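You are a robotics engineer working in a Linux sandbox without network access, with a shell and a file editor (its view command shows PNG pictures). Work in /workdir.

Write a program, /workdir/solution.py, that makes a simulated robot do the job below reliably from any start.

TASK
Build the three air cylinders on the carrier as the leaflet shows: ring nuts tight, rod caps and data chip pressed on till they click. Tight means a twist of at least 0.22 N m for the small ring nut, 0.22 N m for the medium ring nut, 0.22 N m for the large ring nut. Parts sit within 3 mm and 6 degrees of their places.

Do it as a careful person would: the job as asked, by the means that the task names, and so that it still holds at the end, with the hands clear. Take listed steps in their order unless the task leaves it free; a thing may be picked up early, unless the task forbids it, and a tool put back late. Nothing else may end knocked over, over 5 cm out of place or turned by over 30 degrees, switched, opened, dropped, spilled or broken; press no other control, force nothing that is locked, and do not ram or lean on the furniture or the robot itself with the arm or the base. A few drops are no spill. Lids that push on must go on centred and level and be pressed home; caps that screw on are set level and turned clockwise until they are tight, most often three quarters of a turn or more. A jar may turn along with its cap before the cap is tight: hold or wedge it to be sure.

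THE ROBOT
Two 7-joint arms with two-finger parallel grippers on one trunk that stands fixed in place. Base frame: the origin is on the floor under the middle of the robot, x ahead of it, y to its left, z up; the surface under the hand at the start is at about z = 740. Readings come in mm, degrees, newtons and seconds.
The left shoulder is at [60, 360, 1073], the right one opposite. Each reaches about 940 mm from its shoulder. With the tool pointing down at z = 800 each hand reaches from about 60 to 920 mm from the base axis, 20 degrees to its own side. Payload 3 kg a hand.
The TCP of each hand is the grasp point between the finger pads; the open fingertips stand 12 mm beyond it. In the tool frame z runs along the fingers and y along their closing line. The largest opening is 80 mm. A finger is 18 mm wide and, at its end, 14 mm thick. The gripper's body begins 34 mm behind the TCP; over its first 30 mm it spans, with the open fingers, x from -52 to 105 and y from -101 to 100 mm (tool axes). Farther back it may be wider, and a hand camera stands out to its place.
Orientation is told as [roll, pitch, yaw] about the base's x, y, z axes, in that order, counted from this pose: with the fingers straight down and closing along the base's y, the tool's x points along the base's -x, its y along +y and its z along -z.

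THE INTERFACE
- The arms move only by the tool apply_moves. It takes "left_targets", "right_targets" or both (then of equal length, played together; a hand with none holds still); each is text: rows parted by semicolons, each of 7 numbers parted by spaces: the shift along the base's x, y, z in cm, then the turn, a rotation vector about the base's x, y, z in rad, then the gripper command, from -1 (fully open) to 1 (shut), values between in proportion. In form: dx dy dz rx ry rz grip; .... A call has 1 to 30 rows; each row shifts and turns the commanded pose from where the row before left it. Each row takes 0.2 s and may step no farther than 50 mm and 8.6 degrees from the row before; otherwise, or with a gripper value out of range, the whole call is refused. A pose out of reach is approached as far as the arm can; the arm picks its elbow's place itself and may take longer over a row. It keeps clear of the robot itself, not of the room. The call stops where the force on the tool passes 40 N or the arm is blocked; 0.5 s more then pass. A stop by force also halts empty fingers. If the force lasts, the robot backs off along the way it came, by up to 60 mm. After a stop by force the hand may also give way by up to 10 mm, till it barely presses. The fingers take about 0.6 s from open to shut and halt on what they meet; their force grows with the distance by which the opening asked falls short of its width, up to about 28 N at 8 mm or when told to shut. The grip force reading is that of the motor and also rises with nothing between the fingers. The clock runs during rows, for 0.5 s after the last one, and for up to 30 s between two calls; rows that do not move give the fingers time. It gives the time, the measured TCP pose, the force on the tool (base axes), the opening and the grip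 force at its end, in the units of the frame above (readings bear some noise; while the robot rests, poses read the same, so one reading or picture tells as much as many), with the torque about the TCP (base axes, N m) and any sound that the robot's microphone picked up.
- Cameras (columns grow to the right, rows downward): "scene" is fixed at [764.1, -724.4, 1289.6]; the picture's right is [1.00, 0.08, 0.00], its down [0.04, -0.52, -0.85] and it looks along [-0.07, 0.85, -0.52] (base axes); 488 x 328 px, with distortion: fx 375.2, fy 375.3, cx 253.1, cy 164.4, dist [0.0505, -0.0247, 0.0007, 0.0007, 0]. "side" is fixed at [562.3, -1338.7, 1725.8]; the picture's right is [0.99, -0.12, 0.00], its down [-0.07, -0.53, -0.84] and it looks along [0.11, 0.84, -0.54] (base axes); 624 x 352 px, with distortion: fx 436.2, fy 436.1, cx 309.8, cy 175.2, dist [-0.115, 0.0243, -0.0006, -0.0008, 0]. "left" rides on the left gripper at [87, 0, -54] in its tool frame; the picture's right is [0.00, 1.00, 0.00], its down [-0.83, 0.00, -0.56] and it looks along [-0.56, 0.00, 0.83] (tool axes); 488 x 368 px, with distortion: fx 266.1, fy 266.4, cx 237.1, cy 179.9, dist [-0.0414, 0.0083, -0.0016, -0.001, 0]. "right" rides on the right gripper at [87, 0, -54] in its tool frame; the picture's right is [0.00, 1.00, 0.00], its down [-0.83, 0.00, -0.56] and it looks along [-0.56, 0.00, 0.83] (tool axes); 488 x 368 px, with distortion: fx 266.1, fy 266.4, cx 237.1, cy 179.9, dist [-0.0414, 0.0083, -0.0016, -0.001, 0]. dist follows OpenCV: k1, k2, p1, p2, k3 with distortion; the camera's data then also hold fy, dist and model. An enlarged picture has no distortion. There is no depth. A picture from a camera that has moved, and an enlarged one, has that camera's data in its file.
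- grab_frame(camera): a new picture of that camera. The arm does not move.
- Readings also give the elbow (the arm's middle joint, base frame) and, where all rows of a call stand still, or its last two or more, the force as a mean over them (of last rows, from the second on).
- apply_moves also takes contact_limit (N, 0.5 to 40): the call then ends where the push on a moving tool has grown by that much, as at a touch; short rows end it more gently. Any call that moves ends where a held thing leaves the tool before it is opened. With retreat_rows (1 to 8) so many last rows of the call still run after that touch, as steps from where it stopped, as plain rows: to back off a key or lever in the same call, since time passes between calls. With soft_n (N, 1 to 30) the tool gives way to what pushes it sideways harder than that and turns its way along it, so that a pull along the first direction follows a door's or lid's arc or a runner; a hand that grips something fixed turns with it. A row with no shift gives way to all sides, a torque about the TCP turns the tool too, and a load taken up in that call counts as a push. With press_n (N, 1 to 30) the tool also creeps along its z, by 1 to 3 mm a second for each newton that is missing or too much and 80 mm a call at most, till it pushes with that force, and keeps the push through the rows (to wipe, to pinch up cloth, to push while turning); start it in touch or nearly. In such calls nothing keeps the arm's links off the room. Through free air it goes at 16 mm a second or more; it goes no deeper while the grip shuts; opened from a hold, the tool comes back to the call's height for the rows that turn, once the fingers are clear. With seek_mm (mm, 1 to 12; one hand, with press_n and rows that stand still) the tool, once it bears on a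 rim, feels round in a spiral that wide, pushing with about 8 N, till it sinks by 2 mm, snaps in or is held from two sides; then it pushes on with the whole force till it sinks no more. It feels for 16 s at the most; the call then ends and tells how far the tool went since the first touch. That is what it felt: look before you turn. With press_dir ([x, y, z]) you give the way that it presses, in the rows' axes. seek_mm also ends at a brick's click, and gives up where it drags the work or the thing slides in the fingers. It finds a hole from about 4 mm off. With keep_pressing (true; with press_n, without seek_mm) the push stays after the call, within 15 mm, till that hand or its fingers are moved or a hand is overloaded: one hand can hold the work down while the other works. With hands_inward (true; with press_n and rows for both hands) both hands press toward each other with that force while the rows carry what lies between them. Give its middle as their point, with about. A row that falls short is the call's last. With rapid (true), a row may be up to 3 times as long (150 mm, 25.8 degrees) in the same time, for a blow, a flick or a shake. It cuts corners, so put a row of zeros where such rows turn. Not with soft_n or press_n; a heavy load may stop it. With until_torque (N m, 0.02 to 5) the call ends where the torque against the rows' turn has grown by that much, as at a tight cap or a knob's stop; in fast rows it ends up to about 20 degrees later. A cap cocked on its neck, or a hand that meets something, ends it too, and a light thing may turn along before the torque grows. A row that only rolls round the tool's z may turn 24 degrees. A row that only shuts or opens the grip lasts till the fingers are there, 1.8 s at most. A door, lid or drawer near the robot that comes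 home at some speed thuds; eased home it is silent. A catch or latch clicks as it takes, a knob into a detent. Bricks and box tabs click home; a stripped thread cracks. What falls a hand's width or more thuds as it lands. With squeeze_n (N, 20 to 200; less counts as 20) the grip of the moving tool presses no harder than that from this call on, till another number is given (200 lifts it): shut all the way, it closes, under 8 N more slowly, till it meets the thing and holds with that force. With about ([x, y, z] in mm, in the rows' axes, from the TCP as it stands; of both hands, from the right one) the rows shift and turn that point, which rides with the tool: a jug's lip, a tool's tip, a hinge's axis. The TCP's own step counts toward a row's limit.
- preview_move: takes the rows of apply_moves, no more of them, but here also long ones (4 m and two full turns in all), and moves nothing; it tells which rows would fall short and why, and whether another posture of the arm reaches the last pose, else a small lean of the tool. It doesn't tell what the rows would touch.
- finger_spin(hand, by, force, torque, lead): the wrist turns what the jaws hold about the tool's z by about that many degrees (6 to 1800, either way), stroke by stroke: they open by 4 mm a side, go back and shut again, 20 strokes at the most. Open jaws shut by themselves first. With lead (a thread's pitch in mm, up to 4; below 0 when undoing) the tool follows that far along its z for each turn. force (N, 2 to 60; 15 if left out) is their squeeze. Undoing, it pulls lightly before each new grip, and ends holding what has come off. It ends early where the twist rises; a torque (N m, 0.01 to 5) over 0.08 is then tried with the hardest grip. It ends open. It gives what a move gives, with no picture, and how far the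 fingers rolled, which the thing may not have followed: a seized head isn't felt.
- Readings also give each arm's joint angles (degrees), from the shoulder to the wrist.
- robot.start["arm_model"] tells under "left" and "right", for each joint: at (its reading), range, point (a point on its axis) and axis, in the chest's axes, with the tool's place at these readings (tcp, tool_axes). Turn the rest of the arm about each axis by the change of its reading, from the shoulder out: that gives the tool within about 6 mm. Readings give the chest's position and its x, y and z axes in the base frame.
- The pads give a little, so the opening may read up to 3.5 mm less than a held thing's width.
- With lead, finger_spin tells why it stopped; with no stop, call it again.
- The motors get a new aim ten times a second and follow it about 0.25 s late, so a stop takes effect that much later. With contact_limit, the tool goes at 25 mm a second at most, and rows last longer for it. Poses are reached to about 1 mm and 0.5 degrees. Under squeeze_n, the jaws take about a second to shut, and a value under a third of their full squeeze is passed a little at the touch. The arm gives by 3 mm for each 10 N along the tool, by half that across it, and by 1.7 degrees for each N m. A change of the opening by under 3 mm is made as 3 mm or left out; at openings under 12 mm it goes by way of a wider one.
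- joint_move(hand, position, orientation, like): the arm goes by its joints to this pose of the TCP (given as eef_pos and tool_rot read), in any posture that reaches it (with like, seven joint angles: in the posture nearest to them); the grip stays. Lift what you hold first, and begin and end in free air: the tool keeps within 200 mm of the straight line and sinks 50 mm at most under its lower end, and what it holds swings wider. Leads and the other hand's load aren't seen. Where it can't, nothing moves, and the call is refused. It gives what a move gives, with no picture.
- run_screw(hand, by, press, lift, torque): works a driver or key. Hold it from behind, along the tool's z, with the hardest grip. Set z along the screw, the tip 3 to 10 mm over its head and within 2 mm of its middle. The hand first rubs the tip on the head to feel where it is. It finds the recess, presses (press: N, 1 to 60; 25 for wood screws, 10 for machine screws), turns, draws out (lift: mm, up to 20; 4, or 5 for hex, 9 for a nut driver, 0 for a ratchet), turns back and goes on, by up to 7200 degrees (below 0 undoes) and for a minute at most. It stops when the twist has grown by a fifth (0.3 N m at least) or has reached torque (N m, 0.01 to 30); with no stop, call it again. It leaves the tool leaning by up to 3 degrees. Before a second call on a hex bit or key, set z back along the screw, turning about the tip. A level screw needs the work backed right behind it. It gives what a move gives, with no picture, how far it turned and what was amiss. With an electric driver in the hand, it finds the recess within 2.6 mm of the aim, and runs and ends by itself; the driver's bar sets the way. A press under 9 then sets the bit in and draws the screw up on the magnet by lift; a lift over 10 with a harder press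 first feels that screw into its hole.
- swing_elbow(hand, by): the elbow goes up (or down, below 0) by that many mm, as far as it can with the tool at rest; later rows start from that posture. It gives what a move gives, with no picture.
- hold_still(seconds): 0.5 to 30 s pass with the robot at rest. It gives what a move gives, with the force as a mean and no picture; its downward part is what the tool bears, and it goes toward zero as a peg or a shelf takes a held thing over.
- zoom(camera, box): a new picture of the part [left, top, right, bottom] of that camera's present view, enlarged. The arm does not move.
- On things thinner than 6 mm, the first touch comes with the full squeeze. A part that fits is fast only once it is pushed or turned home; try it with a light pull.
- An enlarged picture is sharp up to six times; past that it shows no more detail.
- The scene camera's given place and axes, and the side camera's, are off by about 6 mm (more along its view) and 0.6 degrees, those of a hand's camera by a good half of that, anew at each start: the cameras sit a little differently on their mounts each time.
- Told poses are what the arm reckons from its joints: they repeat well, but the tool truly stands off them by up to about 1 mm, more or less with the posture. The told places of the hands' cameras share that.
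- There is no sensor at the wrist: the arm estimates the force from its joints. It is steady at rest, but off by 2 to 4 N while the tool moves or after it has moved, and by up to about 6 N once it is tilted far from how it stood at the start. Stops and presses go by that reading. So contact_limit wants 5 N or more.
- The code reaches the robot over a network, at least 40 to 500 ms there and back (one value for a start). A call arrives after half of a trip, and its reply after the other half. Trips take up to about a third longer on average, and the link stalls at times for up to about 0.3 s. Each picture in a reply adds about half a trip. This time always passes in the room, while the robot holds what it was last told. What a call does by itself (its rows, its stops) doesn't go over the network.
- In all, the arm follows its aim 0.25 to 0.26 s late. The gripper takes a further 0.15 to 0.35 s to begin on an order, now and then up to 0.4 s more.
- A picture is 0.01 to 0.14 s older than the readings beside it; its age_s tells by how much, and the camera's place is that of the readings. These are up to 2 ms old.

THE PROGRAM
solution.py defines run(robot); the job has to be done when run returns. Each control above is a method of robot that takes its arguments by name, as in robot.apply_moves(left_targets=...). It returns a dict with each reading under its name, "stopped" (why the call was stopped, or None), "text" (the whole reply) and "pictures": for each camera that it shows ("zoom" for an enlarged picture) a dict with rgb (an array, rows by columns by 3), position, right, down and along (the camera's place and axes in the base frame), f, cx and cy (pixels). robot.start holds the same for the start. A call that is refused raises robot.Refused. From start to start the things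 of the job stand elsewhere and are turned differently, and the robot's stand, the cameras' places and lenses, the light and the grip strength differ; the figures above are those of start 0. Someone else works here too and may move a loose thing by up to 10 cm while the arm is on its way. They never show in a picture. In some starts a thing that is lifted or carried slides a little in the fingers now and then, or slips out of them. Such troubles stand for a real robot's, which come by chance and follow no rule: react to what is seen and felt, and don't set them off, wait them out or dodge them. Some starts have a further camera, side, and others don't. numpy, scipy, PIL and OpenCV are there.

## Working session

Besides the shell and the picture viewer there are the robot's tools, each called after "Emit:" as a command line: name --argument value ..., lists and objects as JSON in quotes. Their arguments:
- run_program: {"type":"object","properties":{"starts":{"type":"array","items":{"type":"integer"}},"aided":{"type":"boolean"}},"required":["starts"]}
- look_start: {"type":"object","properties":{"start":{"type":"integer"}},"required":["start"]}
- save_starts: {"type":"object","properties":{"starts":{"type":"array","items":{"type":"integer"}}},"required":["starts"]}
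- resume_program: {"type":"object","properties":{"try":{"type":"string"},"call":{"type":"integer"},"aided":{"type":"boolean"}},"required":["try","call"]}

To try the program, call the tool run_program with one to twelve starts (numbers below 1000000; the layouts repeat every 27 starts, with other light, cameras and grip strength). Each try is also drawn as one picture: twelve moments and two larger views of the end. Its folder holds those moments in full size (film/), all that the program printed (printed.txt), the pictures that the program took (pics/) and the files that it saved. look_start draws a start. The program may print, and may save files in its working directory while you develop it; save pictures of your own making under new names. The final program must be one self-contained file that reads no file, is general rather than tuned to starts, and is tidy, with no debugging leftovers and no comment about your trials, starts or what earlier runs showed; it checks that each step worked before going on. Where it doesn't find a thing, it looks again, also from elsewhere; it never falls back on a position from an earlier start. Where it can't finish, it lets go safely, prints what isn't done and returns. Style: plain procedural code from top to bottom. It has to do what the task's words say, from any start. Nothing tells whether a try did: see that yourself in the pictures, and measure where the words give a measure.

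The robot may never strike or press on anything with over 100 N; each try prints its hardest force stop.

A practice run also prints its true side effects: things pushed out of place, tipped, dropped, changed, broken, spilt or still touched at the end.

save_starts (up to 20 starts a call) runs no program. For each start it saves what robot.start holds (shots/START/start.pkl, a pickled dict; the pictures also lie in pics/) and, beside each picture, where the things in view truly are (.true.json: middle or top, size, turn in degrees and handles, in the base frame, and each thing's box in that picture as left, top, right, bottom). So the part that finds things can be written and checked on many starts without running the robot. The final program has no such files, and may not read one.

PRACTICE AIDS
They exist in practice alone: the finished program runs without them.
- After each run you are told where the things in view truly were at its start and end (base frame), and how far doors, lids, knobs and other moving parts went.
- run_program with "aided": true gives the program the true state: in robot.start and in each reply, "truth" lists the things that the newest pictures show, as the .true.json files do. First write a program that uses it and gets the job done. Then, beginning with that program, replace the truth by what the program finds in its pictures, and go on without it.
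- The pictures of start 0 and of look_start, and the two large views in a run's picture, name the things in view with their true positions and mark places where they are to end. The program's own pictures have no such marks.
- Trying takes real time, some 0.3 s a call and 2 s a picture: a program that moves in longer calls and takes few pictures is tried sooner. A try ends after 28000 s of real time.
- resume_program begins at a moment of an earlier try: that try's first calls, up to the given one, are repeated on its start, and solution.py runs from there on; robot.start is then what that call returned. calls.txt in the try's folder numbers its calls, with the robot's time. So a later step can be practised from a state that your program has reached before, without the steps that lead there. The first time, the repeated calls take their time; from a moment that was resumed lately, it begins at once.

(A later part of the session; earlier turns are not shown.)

```bash
cd /workdir && cat src/30_motion.py src/40_plan.py
```

```text
# ---------------------------------------------------------------- moving the arms

def reading(hand, name):
    return np.array(world.reply[f"{hand}_{name}"], float)


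def opening_of(hand):
    return float(reading(hand, "grip_width"))


def tool_of(hand):
    rotation = Rotation.from_euler("xyz", reading(hand, "tool_rot"), degrees=True)
    return reading(hand, "eef_pos"), rotation.as_matrix() @ TOOL_DOWN


def as_pose(hand, tcp, tool):
    """The pose of a tool near the present one, with the yaw counted on past half a turn."""
    yaw = world.yaw[hand] + wrap(bearing(tool[:, 1]) - 90 - world.yaw[hand])
    return np.array([*tcp, yaw, np.degrees(np.arctan2(tool[:, 2] @ about_z(yaw)[:, 0], -tool[2, 2]))])


def pose_of(hand):
    return as_pose(hand, *tool_of(hand))


def aim_of(hand):
    return as_pose(hand, *world.aim[hand])


def raised(pose, by):
    return pose + np.array([0, 0, by, 0, 0])


def take_reply(hand, reply, astray=False):
    """Notes a reply, and the pose that the next rows will count from."""
    world.reply = reply
    world.heard += [line for line in reply["text"].splitlines() if line.startswith("heard")]
    (tcp, tool), (aim, axes) = tool_of(hand), world.aim[hand]
    free = np.linalg.norm(reading(hand, "wrist_force")) < 5.5
    if astray or reply["stopped"] or (free and (np.linalg.norm(tcp - aim) > 2 or np.abs(tool - axes).max() > .025)):
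        world.aim[hand] = (tcp, tool)


def rows_for(hand, poses):
    """The argument that takes a hand through the poses, one row each."""
    rows, (tcp, tool) = [], world.aim[hand]
    for pose in poses:
        spin = Rotation.from_matrix(tool_axes(pose) @ tool.T).as_rotvec()
        rows.append([*(pose[:3] - tcp) / 10, *spin, 1 - world.opening[hand] / 40])
        tcp, tool = pose[:3], tool_axes(pose)
    return {f"{hand}_targets": "; ".join(" ".join(f"{v:.5f}" for v in row) for row in rows)}


def send(hand, poses, **options):
    """Plays one row per pose. Gives why the arm stopped early, or None."""
    for first in range(0, len(poses), 24):
        some = leg(aim_of(hand), poses[first], 45, 8) + poses[first + 1:first + 24]
        reply = world.robot.apply_moves(**rows_for(hand, some), **options)
        world.aim[hand], world.yaw[hand] = (some[-1][:3], tool_axes(some[-1])), some[-1][3]
        take_reply(hand, reply, "press_n" in options)
        part = world.held[hand]
        if part is not None and opening_of(hand) < .55 * part.span:
            world.held[hand] = None
            part.pos, part.axes = carried(pose_of(hand), part.grip)
            raise Lost(part, "slipped out of the fingers")
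        if world.reply["stopped"]:
            return world.reply["stopped"]
    return None


def leg(start, end, step=36.0, swing=6.5):
    """Poses along a straight line, eased in and out."""
    change = end - start
    length = max(np.linalg.norm(change[:3]) / step, np.hypot(change[3], change[4]) / swing)
    count = int(np.ceil(length))
    weights = np.ones(max(count, 1)) if count < 2 else np.array([.4, *np.ones(count - 1), .45, .15])
    return list(start + np.outer(np.cumsum(weights) / weights.sum(), change))


def move(hand, *waypoints, step=36.0, **options):
    """Moves through the waypoints. Gives why the arm stopped early, or None."""
    poses = [aim_of(hand)]
    for waypoint in waypoints:
        poses += leg(poses[-1], np.array(waypoint, float), step)
    return send(hand, poses[1:] + poses[-1:], **options)


def set_fingers(hand, opening):
    """Opens the fingers to that width, or shuts them on what lies between them."""
    world.opening[hand] = float(np.clip(opening, 0, 80))
    row = f"0 0 0 0 0 0 {1 - world.opening[hand] / 40:.4f}"
    take_reply(hand, world.robot.apply_moves(**{f"{hand}_targets": row}))


# ---------------------------------------------------------------- room for the hand

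def box_surface(low, high, spacing):
    lines = [np.linspace(a, b, int(np.ceil((b - a) / spacing)) + 1) for a, b in zip(low, high)]
    grid = np.stack(np.meshgrid(*lines), -1).reshape(-1, 3)
    return grid[((grid == low) | (grid == high)).any(1)]


BODY = np.vstack([box_surface(low, high, spacing) for low, high, spacing in (
    ([-19, -98, -42], [19, 98, -34], 7), ([-25, -104, -70], [25, 104, -42], 9),
    ([-32, -104, -125], [32, 104, -70], 14), ([-53, -16, -85], [-29, 16, -43], 8),
    ([28, -8, -102], [80, 8, -66], 9), ([75, -17, -86], [115, 17, -58], 8), ([82, -17, -58], [104, 17, -46], 8),
    ([-46, -46, -295], [46, 46, -102], 14))])
WRIST = np.vstack([[[r * np.cos(a), y, r * np.sin(a)] for a in np.arange(0, 6.2, .26) for r, y in
                    [(56, y) for y in range(-56, 127, 14)] + [(r, y) for r in (20, 40) for y in (-62, 130)]],
                   box_surface([0, 55, -46], [200, 135, 46], 15)])


def wrist_of(hand, pose):
    """The wrist's middle: 207 mm behind the TCP and 88 mm off the tool's axis, toward the shoulder."""
    axis = tool_axes(pose)[:, 2]
    back = pose[:3] - 207 * axis
    toward = SHOULDER[hand] - back
    return back + 88 * unit(toward - axis * (toward @ axis))


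def stretch(hand, pose):
    return np.linalg.norm(wrist_of(hand, pose) - SHOULDER[hand])


def forearm_slope(hand, pose):
    """The forearm's angle from the vertical, with the elbow up."""
    length, drop = stretch(hand, pose), (SHOULDER[hand] - wrist_of(hand, pose))[2]
    at_wrist = np.arccos(min(1.0, (length ** 2 + FOREARM ** 2 - UPPER_ARM ** 2) / (2 * length * FOREARM)))
    return np.degrees(np.arccos(drop / length) - at_wrist) - 12


def winding(hand, pose):
    """Roughly the last joint's angle in this pose."""
    return SIDE[hand] * (pose[3] - bearing(pose[:3] - SHOULDER[hand]))


def strain(hand, pose):
    """How awkward a pose is for the arm; infinite where it is out of reach."""
    length, wound = stretch(hand, pose), winding(hand, pose)
    outward, sideways = pose[4] * np.cos(np.radians(wound)), abs(pose[4] * np.sin(np.radians(wound)))
    if not (330 < length < 716 and -201 < wound < 100 - .7 * sideways and outward > -48):
        return np.inf
    bend = forearm_slope(hand, pose) - outward
    awkward = abs(wound) / 60 + abs(pose[4]) / 8 + (sideways + max(0.0, -outward)) / 12 + max(0.0, length - 705) / 3
    return awkward + max(0.0, -bend) / 3 if bend > -24 else np.inf


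def forearm_of(hand, pose):
    """The wrist's middle and the forearm's axes: toward the elbow, toward the side of its spine, and across."""
    axis, slope = tool_axes(pose)[:, 2], np.radians(forearm_slope(hand, pose))
    level = unit((SHOULDER[hand] - wrist_of(hand, pose)) * [1, 1, 0])
    along, left = level * np.sin(slope) + UP * np.cos(slope), np.cross(level, UP)
    hinge = np.cross(axis, along)
    hinge = unit(hinge * np.sign(hinge @ left) + .1 * left)
    wrist = pose[:3] - 207 * axis + 88 * unit(np.cross(hinge, axis))
    return wrist, np.array([along, -SIDE[hand] * hinge, np.cross(along, hinge)])


def hand_points(hand, pose, opening):
    """Points all over the fingers, the hand, the wrist and the forearm."""
    fingers = [box_surface(low, high, 5) for low, high in finger_boxes(opening)]
    wrist, axes = forearm_of(hand, pose)
    return np.vstack([pose[:3] + np.vstack(fingers + [BODY]) @ tool_axes(pose).T, wrist + WRIST @ axes])


def columns_of(part):
    """A part as upright columns that stand on the table: rows of x, y, radius and top."""
    solid = part.solid + ([(part.foot * 1.4, 0, FOOT_TOP)] if part.foot else [])
    slant = np.sqrt(max(0.0, 1 - part.axes[2, 2] ** 2))
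    rows = []
    for r, bottom, top in solid:
        for z in np.linspace(bottom, top, 2 + int(slant * (top - bottom) / 6)):
            centre = part.pos + z * part.axes[:, 2]
            rows.append([centre[0], centre[1], r, centre[2] + r * slant])
    return np.array(rows[1::2] if slant < .05 and part.axes[2, 2] > 0 else rows)


def obstacles(*leave_out):
    kept = [p for p in world.parts if p.pos is not None and not any(p is q for q in leave_out)]
    return np.vstack([columns_of(p) for p in kept] + [np.zeros((0, 4))])


def leaflet_gap(points):
    if world.leaflet is None:
        return np.full(len(points), np.inf)
    back, across, height = ((points - world.leaflet.pos) @ world.leaflet.axes).T
    sheet = height * np.cos(LEAFLET_SLOPE) - back * np.sin(LEAFLET_SLOPE)
    return np.max([np.abs(across) - LEAFLET_HALF, sheet, height - LEAFLET_LENGTH * np.sin(LEAFLET_SLOPE)], 0)


def carrier_gap(points):
    local = (points - world.carrier.pos) @ world.carrier.axes
    blocks = [(PLATE_MIDDLE, PLATE_HALF, PLATE_TOP), (SOCKET, 12.3, SOCKET_TOP)]
    blocks += [(xy, half, POCKET_TOP) for xy, half in zip(POCKETS, POCKET_HALF)]
    return np.min([np.maximum((np.abs(local[:, :2] - xy) - half).max(1), local[:, 2] - top)
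                   for xy, half, top in blocks], 0)


def clearance(points, columns, far=30.0):
    """The least gap between the points and the parts, the carrier and the leaflet."""
    gap = min(far, leaflet_gap(points).min() - 2)
    points = points[points[:, 2] < max(columns[:, 3].max(initial=0), world.table + POCKET_TOP) + far]
    if not len(points):
        return gap
    low, high = points.min(0) - far, points.max(0) + far
    near = columns[((columns[:, :2] + columns[:, 2:3] > low[:2]) & (columns[:, :2] - columns[:, 2:3] < high[:2])).all(1)
                   & (columns[:, 3] > low[2])]
    aside = np.hypot(points[:, 0, None] - near[:, 0], points[:, 1, None] - near[:, 1]) - near[:, 2]
    gap = np.maximum(aside, points[:, 2, None] - near[:, 3]).min(initial=gap)
    return min(gap, carrier_gap(points).min())


def part_points(part, pos, axes):
    """Points round a part's rims, were it placed so."""
    solid = part.solid + ([(part.foot * 1.4, 0, FOOT_TOP)] if part.foot else [])
    rims = [ring_edge(r, z, 0, (0, 0), 6)[:, :3] for r, bottom, top in solid
            for z in np.linspace(bottom, top, 2 + int((top - bottom) / 12))]
    return pos + np.vstack(rims) @ axes.T


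def carried(pose, grip):
    """Where a held part is when the hand stands in this pose: (pos, axes)."""
    tool = tool_axes(pose)
    return pose[:3] + tool @ grip[0], tool @ grip[1]


def travel_clearance(hand, poses, columns):
    part = world.held[hand]
    gaps = []
    for pose in poses:
        points = hand_points(hand, pose, max(opening_of(hand), world.opening[hand]))
        if part is not None:
            points = np.vstack([points, part_points(part, *carried(pose, part.grip))])
        gaps.append(min(clearance(points, columns), points[:, 2].min() - world.table))
    return min(gaps)


def within_reach(hand, pose):
    """The pose, drawn in toward the shoulder as far as the arm needs it."""
    pose = pose.copy()
    while stretch(hand, pose) > 714:
        pose[:2] -= 2 * unit(pose[:2] - SHOULDER[hand][:2])
    return pose


def route(hand, goal):
    """Waypoints across to the goal, as low as is safe; the hand makes wide turns with its fingers down."""
    start, columns = aim_of(hand), obstacles(world.held[hand])
    turns = np.array([start[3:], goal[3:]])
    if abs(goal[3] - start[3]) > 45:
        turns = np.array([start[3:], [start[3], 0], [goal[3], 0], goal[3:]])
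    turned = np.cumsum([0, *np.linalg.norm(np.diff(turns, axis=0), axis=1) + 1e-6])
    share = np.linspace(0, 1, 2 + int(max(apart(goal, start) / 18, turned[-1] / 9)))
    line = start + share[:, None] * (goal - start)
    line[:, 3:] = np.stack([np.interp(share * turned[-1], turned, angle) for angle in turns.T], 1)
    lowest = goal[2] if world.held[hand] is None else min(start[2], goal[2])
    for pull in (0, 60, 130):
        for height in np.arange(lowest, world.table + 330, 15):
            poses = line.copy()
            poses[:, 2] = np.maximum(poses[:, 2], height)
            poses[:, 0] -= pull * np.sin(np.pi * share)
            poses = [poses[0]] + [within_reach(hand, p) for p in poses[1:-1]] + [poses[-1]]
            need = min(18.0, travel_clearance(hand, [raised(poses[0], 40), raised(poses[-1], 40)], columns) - 1)
            if need > 0 and all(travel_clearance(hand, [p], columns) >= need for p in poses):
                return poses
    raise Trouble(f"no free way for the {hand} hand")


def in_reach(hand, *goals):
    """Asks the robot whether the arm gets to the first goal on its route, and straight on to the others."""
    try:
        across = route(hand, goals[0])
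    except Trouble:
        return False
    poses = across[:-1:1 + len(across) // 20] + across[-1:] + list(goals)
    return "fall short" not in world.robot.preview_move(**rows_for(hand, poses))["text"]


def travel(hand, goal):
    """Takes the hand to a pose over whatever stands in between."""
    goal = np.array(goal, float)
    start, across = aim_of(hand), np.array(route(hand, goal))
    poses = leg(start, across[0]) if across[0, 2] > start[2] + .5 else []
    steps = np.diff(across, axis=0)
    effort = np.maximum(np.linalg.norm(steps[:, :3], axis=1) / 38, np.hypot(steps[:, 3], steps[:, 4]) / 7)
    done = np.concatenate([[0], np.cumsum(effort + 1e-6)])
    marks = np.array(leg(np.zeros(5), np.array([done[-1], 0, 0, 0, 0]), 1.0))[:, 0]
    poses += list(np.stack([np.interp(marks, done, column) for column in across.T], 1))
    if across[-1, 2] > goal[2] + .5:
        poses += leg(across[-1], goal)
    stopped = send(hand, poses + [goal])
    if stopped:
        raise Trouble(f"the {hand} arm was stopped on its way ({stopped})")


def parking(hand):
    return np.array([470, 500 * SIDE[hand], world.table + 280, 0, 0])


def park(hand):
    """Takes a hand out of the other one's way."""
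    if np.linalg.norm(aim_of(hand)[:3] - parking(hand)[:3]) > 20:
        travel(hand, parking(hand))
```

```bash
cd /workdir && cat src/45_calib.py src/47_survey.py
```

```text
# ---------------------------------------------------------------- calibrating the hand cameras

def pad_outline(opening):
    """The dark pads' lower and outer edges on the camera's side, in the tool's frame."""
    h = opening / 2
    return np.vstack([edge for s in (1, -1) for edge in (
        line_edge([7.5, s * (h + 1.5), 10.6], [7.5, s * (h + 8), 10.6], [0, 0, -1], BLACK, .5),
        line_edge([8.75, s * (h + 9.5), -3], [7.6, s * (h + 9.6), 9], [0, -s, 0], BLACK, 1))])


def solve_mount(views, pad_view):
    """How the camera sits, from views of the carrier and of the pads: (mount, carrier, support)."""
    carrier, told = world.carrier, world.mount[pad_view.hand]
    rows, seen, yaws = [], [], []
    for view in views:
        pos, axes, support = fit_part(carrier, [view], (6, 6, 5, .01, .01, .6), pivot=middle(carrier))
        if support > .5:
            rows.append(np.hstack([-view.tool, np.eye(3)]))
            seen.append(pos - carrier.pos)
            yaws.append(bearing(axes[:, 0]))
    if len(rows) < 3:
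        return None, None, 0.0
    first = np.linalg.lstsq(np.vstack(rows + [np.diag([.02] * 5 + [.2])]), np.concatenate(seen + [np.zeros(6)]),
                            rcond=None)[0]

    def placed(x):
        return carrier.pos + x[6:9], about_z(x[9])

    def carrier_target(view):
        def pixels_for(x, points):
            return project(view, placed(x)[0] + points @ placed(x)[1].T, mounted(view, x))
        return (colour_planes(view, .7), pixels_per_mm(view, carrier.pos),
                lambda x: outline(carrier, *placed(x), view), pixels_for)

    def pad_pixels(x, points):
        return project(pad_view, pad_view.tcp + (points + [0, x[10], 0]) @ pad_view.tool.T, mounted(pad_view, x))

    prior = np.array([*told, 0, 0, 0, np.median(yaws), 0])
    x = prior + np.array([*first[:3], 0, 0, 0, *first[3:], 0, 0])
    spread = np.array([4, 4, 4, .6, .6, .6, 30, 30, 5, 5, 1])
    targets = [carrier_target(view) for view in views]
    x, _ = refine(targets, x, np.concatenate([x[:3], prior[3:]]), spread, (2.0, 1.2))
    pad_edges, pad_planes = pad_outline(pad_view.opening), colour_planes(pad_view, .7)
    rise = np.arange(-12, 12.1, .4)[:, None] * np.array([0, 0, -1, 0, 0, 0, 0, 0, 1, 0, 0])
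    pixel_sets = np.stack([pad_pixels(x + r, pad_edges[:, :3]) for r in rise], 1)
    scores = edge_scores(colour_planes(pad_view, 2.0), pad_edges, lambda p: pad_pixels(x, p), pixel_sets, 20)
    x = x + rise[scores.argmax()]
    targets.append((pad_planes, pixels_per_mm(pad_view, pad_view.tcp), lambda x: pad_edges, pad_pixels))
    x, support = refine(targets, x, prior, spread, (1.5, 1.0, .7, .6))
    return x[:6], make_fixture("carrier", placed(x)[0], x[9]), support


def calibrate(hand):
    """Looks at the carrier from three sides and works out how the hand's camera sits."""
    side, views = SIDE[hand], []
    world.opening[hand] = 44.0
    offset = np.array([-35.0, 0]) if hand == "left" else np.array([-85.0, -85])
    for yaw in (0, 65 * side, -65 * side):
        pose = within_reach(hand, np.array([*on_carrier(offset, 145), yaw, 0]))
        travel(hand, pose)
        spots = ([-12, 45], [0, -50]) if hand == "left" else ([-5, -45],)
        views += [look_at(hand, on_carrier(xy, POCKET_TOP), 62) for xy in spots]
        if yaw == 0:
            pad_view = look_at(hand, pose[:3] - 5 * UP, 32)
    mount, carrier, support = solve_mount(views, pad_view)
    if support < .6:
        raise Trouble(f"the {hand} camera could not be calibrated on the carrier")
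    world.mount[hand], world.carrier, world.table = mount, carrier, carrier.pos[2]


# ---------------------------------------------------------------- finding things

def table_spots(xs, ys, step):
    x, y = np.meshgrid(np.arange(*xs, step), np.arange(*ys, step))
    return np.stack([x.ravel(), y.ravel(), np.full(x.size, world.table)], 1)


def open_picture(view):
    """1 where the picture shows the table's scene, 0 where the fingers cover it."""
    mask = np.ones(view.rgb.shape[:2], np.float32)
    for low, high in finger_boxes(view.opening):
        corners = box_surface(np.array(low) - 1.5, np.array(high) + 1.5, 99)
        pixels = project(view, view.tcp + corners @ view.tool.T).astype(np.int32)
        cv2.fillConvexPoly(mask, cv2.convexHull(pixels), 0)
    return cv2.copyMakeBorder(mask[2:-2, 2:-2], 2, 2, 2, 2, cv2.BORDER_CONSTANT, value=0)


def scan(view, edges, eye, spots, yaws, gap):
    """How well the view bears the edges out at each spot, turned there by its yaw."""
    across = unit(np.cross(edges[:, 3:6], edges[:, :3] - eye))
    across *= np.where((across * edges[:, 6:9]).sum(1) < 0, -gap, gap)[:, None]
    pairs = np.stack([edges[:, :3] + across, edges[:, :3] - across], 1).astype(np.float32)
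    planes, mask = colour_planes(view, .5), open_picture(view)
    contrast = .3 * np.percentile(planes[..., BRIGHT], 70)
    scores, keep = np.zeros(len(spots)), np.arange(len(spots))
    for stride in (max(1, len(edges) // 11), 1):
        colours = edges[::stride, 9]
        x, y, z = np.moveaxis(pairs[::stride, :, None], -1, 0)
        for some in np.array_split(keep, 1 + len(keep) * len(colours) // 150000):
            c, s = np.cos(np.radians(yaws[some])), np.sin(np.radians(yaws[some]))
            pixels = project(view, np.stack([x * c - y * s, x * s + y * c, z + 0 * c], -1) + spots[some])
            values = pick_plane(planes, pixels, colours)
            step = (values[:, 0] - values[:, 1]) / contrast
            step = np.where(colours[:, None] == EITHER, np.abs(step), step)
            scores[some] = (np.tanh(step) * sample(mask, pixels[:, 0])).mean(0)
        if stride > 1:
            keep = np.argsort(-scores)[:max(1500, len(spots) // 25)]
            scores[:] = 0
    return scores


def find_fixture(kind, views, xs, step):
    """The carrier or the leaflet, or None if the views do not show it."""
    spots, turns = table_spots(xs, (-300, 550), step), np.arange(-30, 31, step / 2)
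    spots, yaws = np.repeat(spots, len(turns), 0), np.tile(turns, len(spots))
    thing, eye = make_fixture(kind, spots[0], 0), np.array([-300.0, 0, 330])
    scores = sum(scan(view, shown_edges(thing, eye, 4), eye, spots, yaws, .5 * step) for view in views)
    thing = make_fixture(kind, spots[scores.argmax()], yaws[scores.argmax()])
    thing.pos, thing.axes, support = fit_part(thing, views, (5, 5, .01, .01, .01, 2))
    return thing if scores.max() > .25 and support > .4 else None


def proposals(view, part, spots, tilt):
    """The likeliest poses in a view of a part that rests at that tilt: (score, pos, axes)."""
    stand_in, eye = make_part(part.kind, part.size), np.array([220.0, 0, 330])
    stand_in.foot = stand_in.foot if tilt else 0.0
    facing, gap = bearing((view.eye - spots).T), 1.2 if part.kind == "piston" else 2.0
    headings = np.arange(0, 360, 6 if part.height > 50 else 15) if tilt % 180 else np.zeros(1)
    scores = []
    for heading in headings:
        pos, axes = resting(part, tilt, heading)
        edges = own_outline(stand_in, (eye - pos) @ axes, 4.0 if part.radius > 14 else 2.5)
        edges[:, :9] = (edges[:, :9].reshape(-1, 3) @ axes.T).reshape(-1, 9)
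        edges[:, :3] += pos
        scores.append(scan(view, edges, eye, spots, facing, gap))
    yaws, scores, found = facing + headings[np.argmax(scores, 0)], np.max(scores, 0), []
    for _ in range(3):
        best = scores.argmax()
        pos, axes = resting(part, tilt, yaws[best])
        found.append((scores[best], spots[best] + pos, axes))
        scores[apart(spots, spots[best]) < 22] = 0
    return found


def recognise(view, part, place, tilt):
    """Tries the part near that place in a close-up: (support, pos, axes)."""
    spots = table_spots(place[0] + np.array([-24, 25]), place[1] + np.array([-24, 25]), 1.5)
    trial = make_part(part.kind, part.size)
    _, trial.pos, trial.axes = proposals(view, part, spots, tilt)[0]
    swing = 4 if tilt % 180 else 23 if part.foot else .01
    pos, axes, support = fit_part(trial, [view], (1.2, 1.2, .01, .01, .01, swing), pivot=middle(trial))
    return support, pos, axes


def missing():
    return [part for part in world.parts if part.pos is None]


def loose():
    """The parts that are neither fitted nor held."""
    return [part for part in world.parts if not part.fitted and all(part is not p for p in world.held.values())]


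def taken(place, *leave_out):
    """Whether a known part stands at that place."""
    known = obstacles(*leave_out)
    return (apart(known[:, :2], place[:2]) < known[:, 2] + 3).any()


def open_spots(view):
    """Places on the table that the view shows and where a loose part may stand."""
    spots = table_spots((500, 1020), (-420, 720), 2.5)
    spots = spots[in_picture(view, project(view, spots))]
    back = (spots - world.leaflet.pos) @ world.leaflet.axes[:, 0]
    sight = view.eye + (spots - view.eye) * np.array([.55, .7, .85, 1])[:, None, None]
    covered = (back > -5) & (leaflet_gap(sight.reshape(-1, 3)).reshape(4, -1) < 8).any(0)
    return spots[~covered & (carrier_gap(spots) > 6)]


def find_parts(hand, toppled=False):
    """Looks for the missing parts from where the hand is; they stand upright unless they may have toppled."""
    view, ways, dark = grab(hand), 3 if toppled else 1, (BLACK, EITHER)
    spots = open_spots(view)
    ranked = [(score, part, pos + axes[:, 2] * part.height / 2) for part in missing() for tilt in part.tilts[:ways]
              for score, pos, axes in proposals(view, part, spots, tilt)]
    for score, part, place in sorted(ranked, key=lambda r: -r[0]):
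        if score < (.08 if part.kind == "piston" else .2) or part.pos is not None or taken(place):
            continue
        close = look_at(hand, place, max(part.radius + .35 * part.height + 14, 42))
        rivals = [p for p in loose() if p.colour == part.colour or p.colour in dark and part.colour in dark]
        support, pos, axes, winner = max(((*recognise(close, p, place, tilt), p) for p in rivals
                                          for tilt in p.tilts[:ways]), key=lambda r: r[0])
        sure = support > (.82 if winner.kind == "rod cap" or winner.pos is not None else .7)
        if sure and not taken(pos + axes[:, 2] * winner.height / 2, winner):
            winner.pos, winner.axes = pos, axes


def look_out(hand, x, y, yaw=0.0):
    world.opening[hand] = 80.0
    travel(hand, within_reach(hand, np.array([x, y, world.table + 270, yaw, 0])))


def search(lookouts, toppled=False):
    """Looks round the table from one place after another until every part is found."""
    for hand, x, y, yaw in lookouts:
        if missing():
            park(OTHER[hand])
            look_out(hand, x, y, yaw)
            find_parts(hand, toppled)
    if missing():
        raise Trouble(f"the {missing()[0].name} is nowhere to be seen")


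def close_up(hand, part, margin):
    return look_at(hand, middle(part), part.radius + part.height * .35 + margin + 4)


def spot_part(hand, part, shift=3.0, swing=23.0):
    """Looks at a resting part from where the hand is and corrects its pose. Gives whether it is there."""
    swing = min(swing, 4) if abs(part.axes[2, 2]) < .97 else swing if part.foot else .01
    view = close_up(hand, part, 2.5 * shift)
    pos, axes, support = fit_part(part, [view], (shift, shift, .01, .01, .01, swing), pivot=middle(part))
    if support > .45:
        part.pos, part.axes = pos, axes
    return support > .45


def look_round(place):
    """Checks the loose parts round a place from above, and looks for all that are missing."""
    x, y, _ = place
    hand = "left" if y > -20 else "right"
    near = [(hand, max(x - back, 470), y + aside, yaw)
            for back, aside, yaw in ((100, 0, 0), (60, 80, -40), (60, -80, 40))]
    park(OTHER[hand])
    look_out(*near[0])
    for part in loose():
        if part.pos is not None and apart(part.pos, place) < 150 and not spot_part(hand, part):
            part.pos = None
    search(near + list(LOOKOUTS), True)


def find_again(part):
    """Looks for a lost part, first round the place where it was last."""
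    place, part.pos, part.fitted = part.pos, None, False
    for hand in SIDE:
        pose = aim_of(hand)
        if pose[2] < world.table + 150:
            move(hand, within_reach(hand, raised(pose, world.table + 150 - pose[2])))
    look_round(place)


def survey():
    """Finds the carrier, calibrates both cameras on it, and finds the leaflet and the parts."""
    world.carrier = find_fixture("carrier", [grab("left")], (600, 920), 4.0)
    for x, y in ((600, 200), (640, 60), (640, 380)):
        if world.carrier is None:
            send("right", leg(aim_of("right"), parking("right")))
            send("left", leg(aim_of("left"), np.array([x, y, world.table + 270, 0, 0])))
            world.carrier = find_fixture("carrier", [grab("left")], (600, 920), 4.0)
    if world.carrier is None:
        raise Trouble("the carrier is nowhere to be seen")
    park("left")
    calibrate("right")
    look_out("right", 590, -130)
    calibrate("left")
    views = [grab("right")]
    for x, y in ((600, 300), (680, 170), (680, 420)):
        if world.leaflet is None:
            look_out("left", x, y)
            views.append(grab("left"))
            world.leaflet = find_fixture("leaflet", views, (760, 1100), 6.0)
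    if world.leaflet is None:
        raise Trouble("the leaflet is nowhere to be seen")
    find_parts("right")
    find_parts("left")
    search(LOOKOUTS)
    world.front = min(part.pos[0] for part in world.parts)
```

```bash
cd /workdir && cat src/50_handle.py
```

```text
# ---------------------------------------------------------------- choosing a grasp

def span_of(part):
    """The diameter that the fingers take on a part, the way it rests."""
    return part.width if upright(part) else 2 * next(r for r, _, top in part.solid if top > part.waist)


def grasp_pose(part, yaw, pitch, short=0.0, aside=0.0):
    """The pose that takes a part; the hand may stop a little short of its axis, or stand to one side."""
    slant = np.radians(abs(pitch))
    tip = 12.2 * np.cos(slant) + 9 * np.sin(slant)
    if upright(part):
        floor = 10.8 if part.kind == "guide bush" else 3.0
        point = part.pos + UP * max(part.hold - 12.2 + min(tip, 12.2) - (3 if pitch else 0), floor + tip)
        short += 3 * np.sin(slant)
    else:
        point = part.pos + part.waist * part.axes[:, 2]
        point[2] = max(point[2] + 2, part.pos[2] - underside(part, part.axes) + 1.5 + tip)
    return np.array([*(point + about_z(yaw) @ [-np.sign(pitch) * short, aside, 0]), yaw, pitch])


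def grasp_room(hand, part, pose, opening, columns):
    """The least gap round the hand while it takes the part."""
    points = np.vstack([hand_points(hand, pose, width) for width in np.arange(opening, span_of(part), -20)])
    body = points[((points - pose[:3]) @ tool_axes(pose))[:, 2] < -33]
    if body[:, 2].min() < world.table + 4:
        return 0.0
    return min(clearance(points, columns), clearance(body, columns_of(part)) + 3)


def grip_on(part, tcp, tool):
    return (part.pos - tcp) @ tool, tool.T @ part.axes


def pose_for(grip, pos, yaw):
    """The hand's pose at that yaw which holds a part upright at pos."""
    lean = grip[1][:, 2]
    pose = np.array([0, 0, 0, yaw, np.degrees(np.arctan2(-lean[0], -lean[2]))])
    pose[4] *= abs(pose[4]) > 1.2
    pose[:3] = pos - tool_axes(pose) @ grip[0]
    return pose


def standing_pose(part, grip, place, yaw):
    """The pose that stands a held part at a place, as near to upright as the table lets the hand lean."""
    pose, tips = pose_for(grip, place, yaw), np.array([[9, 0, 12.2], [-9, 0, 12.2]])
    pose[4] = np.clip(pose[4], -72, 72)
    while True:
        pos, axes = carried(pose, grip)
        pose[:3] += place + UP * underside(part, axes) - pos
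        down = -tool_axes(pose)[2]
        lacking = place[2] - pose[2] + max((tips @ down).max() + 1.2, (BODY @ down).max() + 5.5)
        if lacking < 5 or abs(pose[4]) < 2:
            return raised(pose, max(lacking, 0))
        pose[4] -= 2 * np.sign(pose[4])


def direct(hand, part, pitch):
    """Whether a part that is taken so can be fitted without being set down first."""
    return hand == "left" and not pitch and upright(part)


def grasp_options(hand, part, pitch):
    """The hand's grasps at that pitch that are within reach: (cost, pose, opening)."""
    ahead, span = bearing(part.pos - SHOULDER[hand]), span_of(part)
    yaws = ahead + SIDE[hand] * np.arange(-200, 100, 8)
    if abs(part.axes[2, 2]) < .97:
        yaws = ahead + wrap(bearing(part.axes[:, 2]) - ahead, 180) + np.array([-180, 0, 180])
    for yaw in yaws:
        pose = grasp_pose(part, yaw, pitch)
        short = 5.0 if pitch and upright(part) and stretch(hand, pose) > 708 else 0.0
        cost = strain(hand, grasp_pose(part, yaw, pitch, short)) + (0 if direct(hand, part, pitch) else 9)
        if cost < np.inf and not upright(part):
            grip = grip_on(part, pose[:3], tool_axes(pose))
            stood = carried(standing_pose(part, grip, part.pos, yaw), grip)[1]
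            cost += np.degrees(np.arccos(min(1.0, stood[2, 2]))) / 2
        for play, aside in ((16, 0), (9, 0), (9, 10), (9, -10), (9, 20), (9, -20)) if cost < np.inf else ():
            if not aside or part.height < 20 and span + play + 2 * abs(aside) <= 80:
                yield (cost + (16 - play) / 3 + abs(aside) / 4, grasp_pose(part, yaw, pitch, short, aside),
                       min(80.0, span + play + 2 * abs(aside)))


def grasps(part, *leave_out, hands=tuple(SIDE), pitches=(0, 12, -12, 22, -22, 27, 32, -32, 42, -42, -50, -58)):
    """Ways to take the part where it rests, best first."""
    columns, found, best = obstacles(part, *leave_out), [], -np.inf
    options = [(*option, hand) for hand in hands for pitch in pitches for option in grasp_options(hand, part, pitch)]
    for cost, pose, opening, hand in sorted(options, key=lambda option: option[0]):
        if 14.5 - cost < best - 2:
            break
        room = grasp_room(hand, part, pose, opening, columns)
        if room > 2:
            merit = min(room, 12) + min(room, 25) / 10 - 3 * max(0.0, 5 - room) - cost
            found.append(SimpleNamespace(merit=merit, room=room, hand=hand, pose=pose, opening=opening,
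                                         direct=direct(hand, part, pose[4])))
            best = max(best, merit)
    return sorted(found, key=lambda grasp: -grasp.merit)


def room_for(ways):
    return ways[0].room if ways else 0.0


def hover(part, pose):
    """The pose from which the hand comes down on a part."""
    return raised(pose, max(25.0, columns_of(part)[:, 3].max() + 28 - pose[2]))


# ---------------------------------------------------------------- taking and setting down parts

def check_grip(hand, part):
    """Looks how the part sits in the fingers. Gives whether it was seen there."""
    tcp, tool = tool_of(hand)
    part.pos, part.axes = tcp + tool @ part.grip[0], tool @ part.grip[1]
    view, best = close_up(hand, part, 8), (None, None, 0.0)
    for spread in ((1.5, .7, 1.5, .3, 2, 1.5), (3, .7, 5, .3, 7, 3)):
        spread = (*spread[:5], spread[5] if part.foot else .01)
        fit = fit_part(part, [view], spread, tool, tcp + 3 * tool[:, 2])
        best = fit if fit[2] > best[2] + .05 else best
        if best[2] > .75:
            break
    if best[2] > .4:
        part.pos, part.axes = best[:2]
        part.grip = grip_on(part, tcp, tool)
    return best[2] > .4


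def pick(part, ways):
    """Takes the part with the best of the grasps that the arm reaches. Gives that grasp."""
    for grasp in ways[:12]:
        park(OTHER[grasp.hand])
        if in_reach(grasp.hand, hover(part, grasp.pose), grasp.pose):
            break
    else:
        raise Trouble(f"neither hand can get at the {part.name}")
    hand, planned = grasp.hand, middle(part)
    world.opening[hand], part.span = grasp.opening, span_of(part)
    travel(hand, hover(part, grasp.pose))
    if not spot_part(hand, part):
        raise Lost(part, "is not where it was")
    pose = grasp.pose + np.array([*(middle(part) - planned), 0, 0])
    blocked = move(hand, raised(hover(part, pose), -5), pose, step=5, contact_limit=10)
    if not blocked or pose_of(hand)[2] < pose[2] + 1.5:
        set_fingers(hand, 0)
    if world.opening[hand] or not -4.5 < opening_of(hand) - part.span < 1.3:
        set_fingers(hand, grasp.opening)
        move(hand, hover(part, pose), step=15)
        raise Lost(part, "did not come between the fingers")
    tcp, tool = tool_of(hand)
    part.pos = part.pos - tool[:, 1] * ((middle(part) - tcp) @ tool[:, 1])
    spot_part(hand, part, .8, 1.5)
    part.grip, world.held[hand] = grip_on(part, tcp, tool), part
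    move(hand, raised(aim_of(hand), 15), step=8)
    check_grip(hand, part)
    return grasp


def let_go(hand, part, rise=30.0):
    part.pos, part.axes = carried(pose_of(hand), part.grip)
    world.held[hand] = None
    set_fingers(hand, part.span + 10)
    move(hand, raised(aim_of(hand), 8), raised(aim_of(hand), rise), step=15)


def free_spot(hand, part, keep_from=None):
    """Where the hand can set its part down for the left hand to take it upright: (place, yaw)."""
    columns, stand_in, found = obstacles(part), make_part(part.kind, part.size), []
    spots = table_spots((world.front, 800), (-240, 600), 15.0)
    gaps = (apart(spots[:, None, :2], columns[:, :2]) - columns[:, 2]).min(1)
    gaps = np.min([gaps, carrier_gap(spots) - 10, leaflet_gap(spots) - 40], 0) - part.radius
    usable = (gaps > 12) & (np.maximum(apart(spots, SHOULDER["left"]), apart(spots, SHOULDER[hand])) < 770)
    if keep_from is not None:
        usable &= (apart(spots, keep_from) > 160) & (apart(spots, on_carrier(SOCKET, 0)) > 160)
    merit = np.minimum(gaps, 45) - apart(spots, part.pos) / 40
    for index in [i for i in np.argsort(-merit) if usable[i]][:150:5]:
        stand_in.pos = spots[index]
        taking = room_for(grasps(stand_in, part, hands=["left"], pitches=[0]))
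        yaws = bearing(stand_in.pos - SHOULDER[hand]) + SIDE[hand] * np.arange(-180, 100, 20)
        poses = [standing_pose(part, part.grip, stand_in.pos, yaw) for yaw in yaws]
        costs = [strain(hand, pose) + abs(pose[3] - aim_of(hand)[3]) / 30 for pose in poses]
        for cost, pose in sorted(zip(costs, poses), key=lambda option: option[0]):
            if cost < np.inf and (room := min(taking, grasp_room(hand, stand_in, pose, part.span + 10, columns))) > 2:
                if room > 8 and in_reach(hand, raised(pose, 14), pose):
                    return stand_in.pos, pose[3]
                found.append((room, stand_in.pos, pose))
    for _, place, pose in sorted(found, key=lambda option: -option[0])[:12]:
        if in_reach(hand, raised(pose, 14), pose):
            return place, pose[3]
    raise Trouble(f"there is no room to set the {part.name} down")


def set_down(hand, part, keep_from=None):
    """Stands the held part on a free spot; one that tips onto its foot there is looked up afresh."""
    place, yaw = free_spot(hand, part, keep_from)
    travel(hand, raised(standing_pose(part, part.grip, place, yaw), 14))
    seen = check_grip(hand, part)
    pose = standing_pose(part, part.grip, place, yaw)
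    move(hand, raised(pose, 5), raised(pose, -1), step=2.5, contact_limit=8)
    let_go(hand, part)
    if seen and part.axes[2, 2] > .995:
        part.pos[2], part.axes = place[2], about_z(bearing(part.axes[:, 0]))
    else:
        find_again(part)


def fetch(part):
    """Ends with the left hand holding the part upright; first moves it, or a neighbour, where that is needed."""
    for _ in range(7):
        ways = grasps(part)
        if room_for(ways) < 8:
            look_round(part.pos)
            ways = grasps(part)
        near = [p for p in loose() if p is not part and apart(p.pos, part.pos) < 150]
        if room_for(ways) < 5 and room_for(grasps(part, *near)) > room_for(ways) + 2:
            near.sort(key=lambda p: apart(p.pos, part.pos) / p.height)
            neighbour = next((p for p in near if room_for(grasps(p)) > room_for(ways) + 2), None)
            if neighbour is not None:
                set_down(pick(neighbour, grasps(neighbour)).hand, neighbour, part.pos)
                continue
        grasp = pick(part, ways)
        if grasp.direct:
            return
        set_down(grasp.hand, part)
    raise Trouble(f"the {part.name} cannot be taken upright")
```

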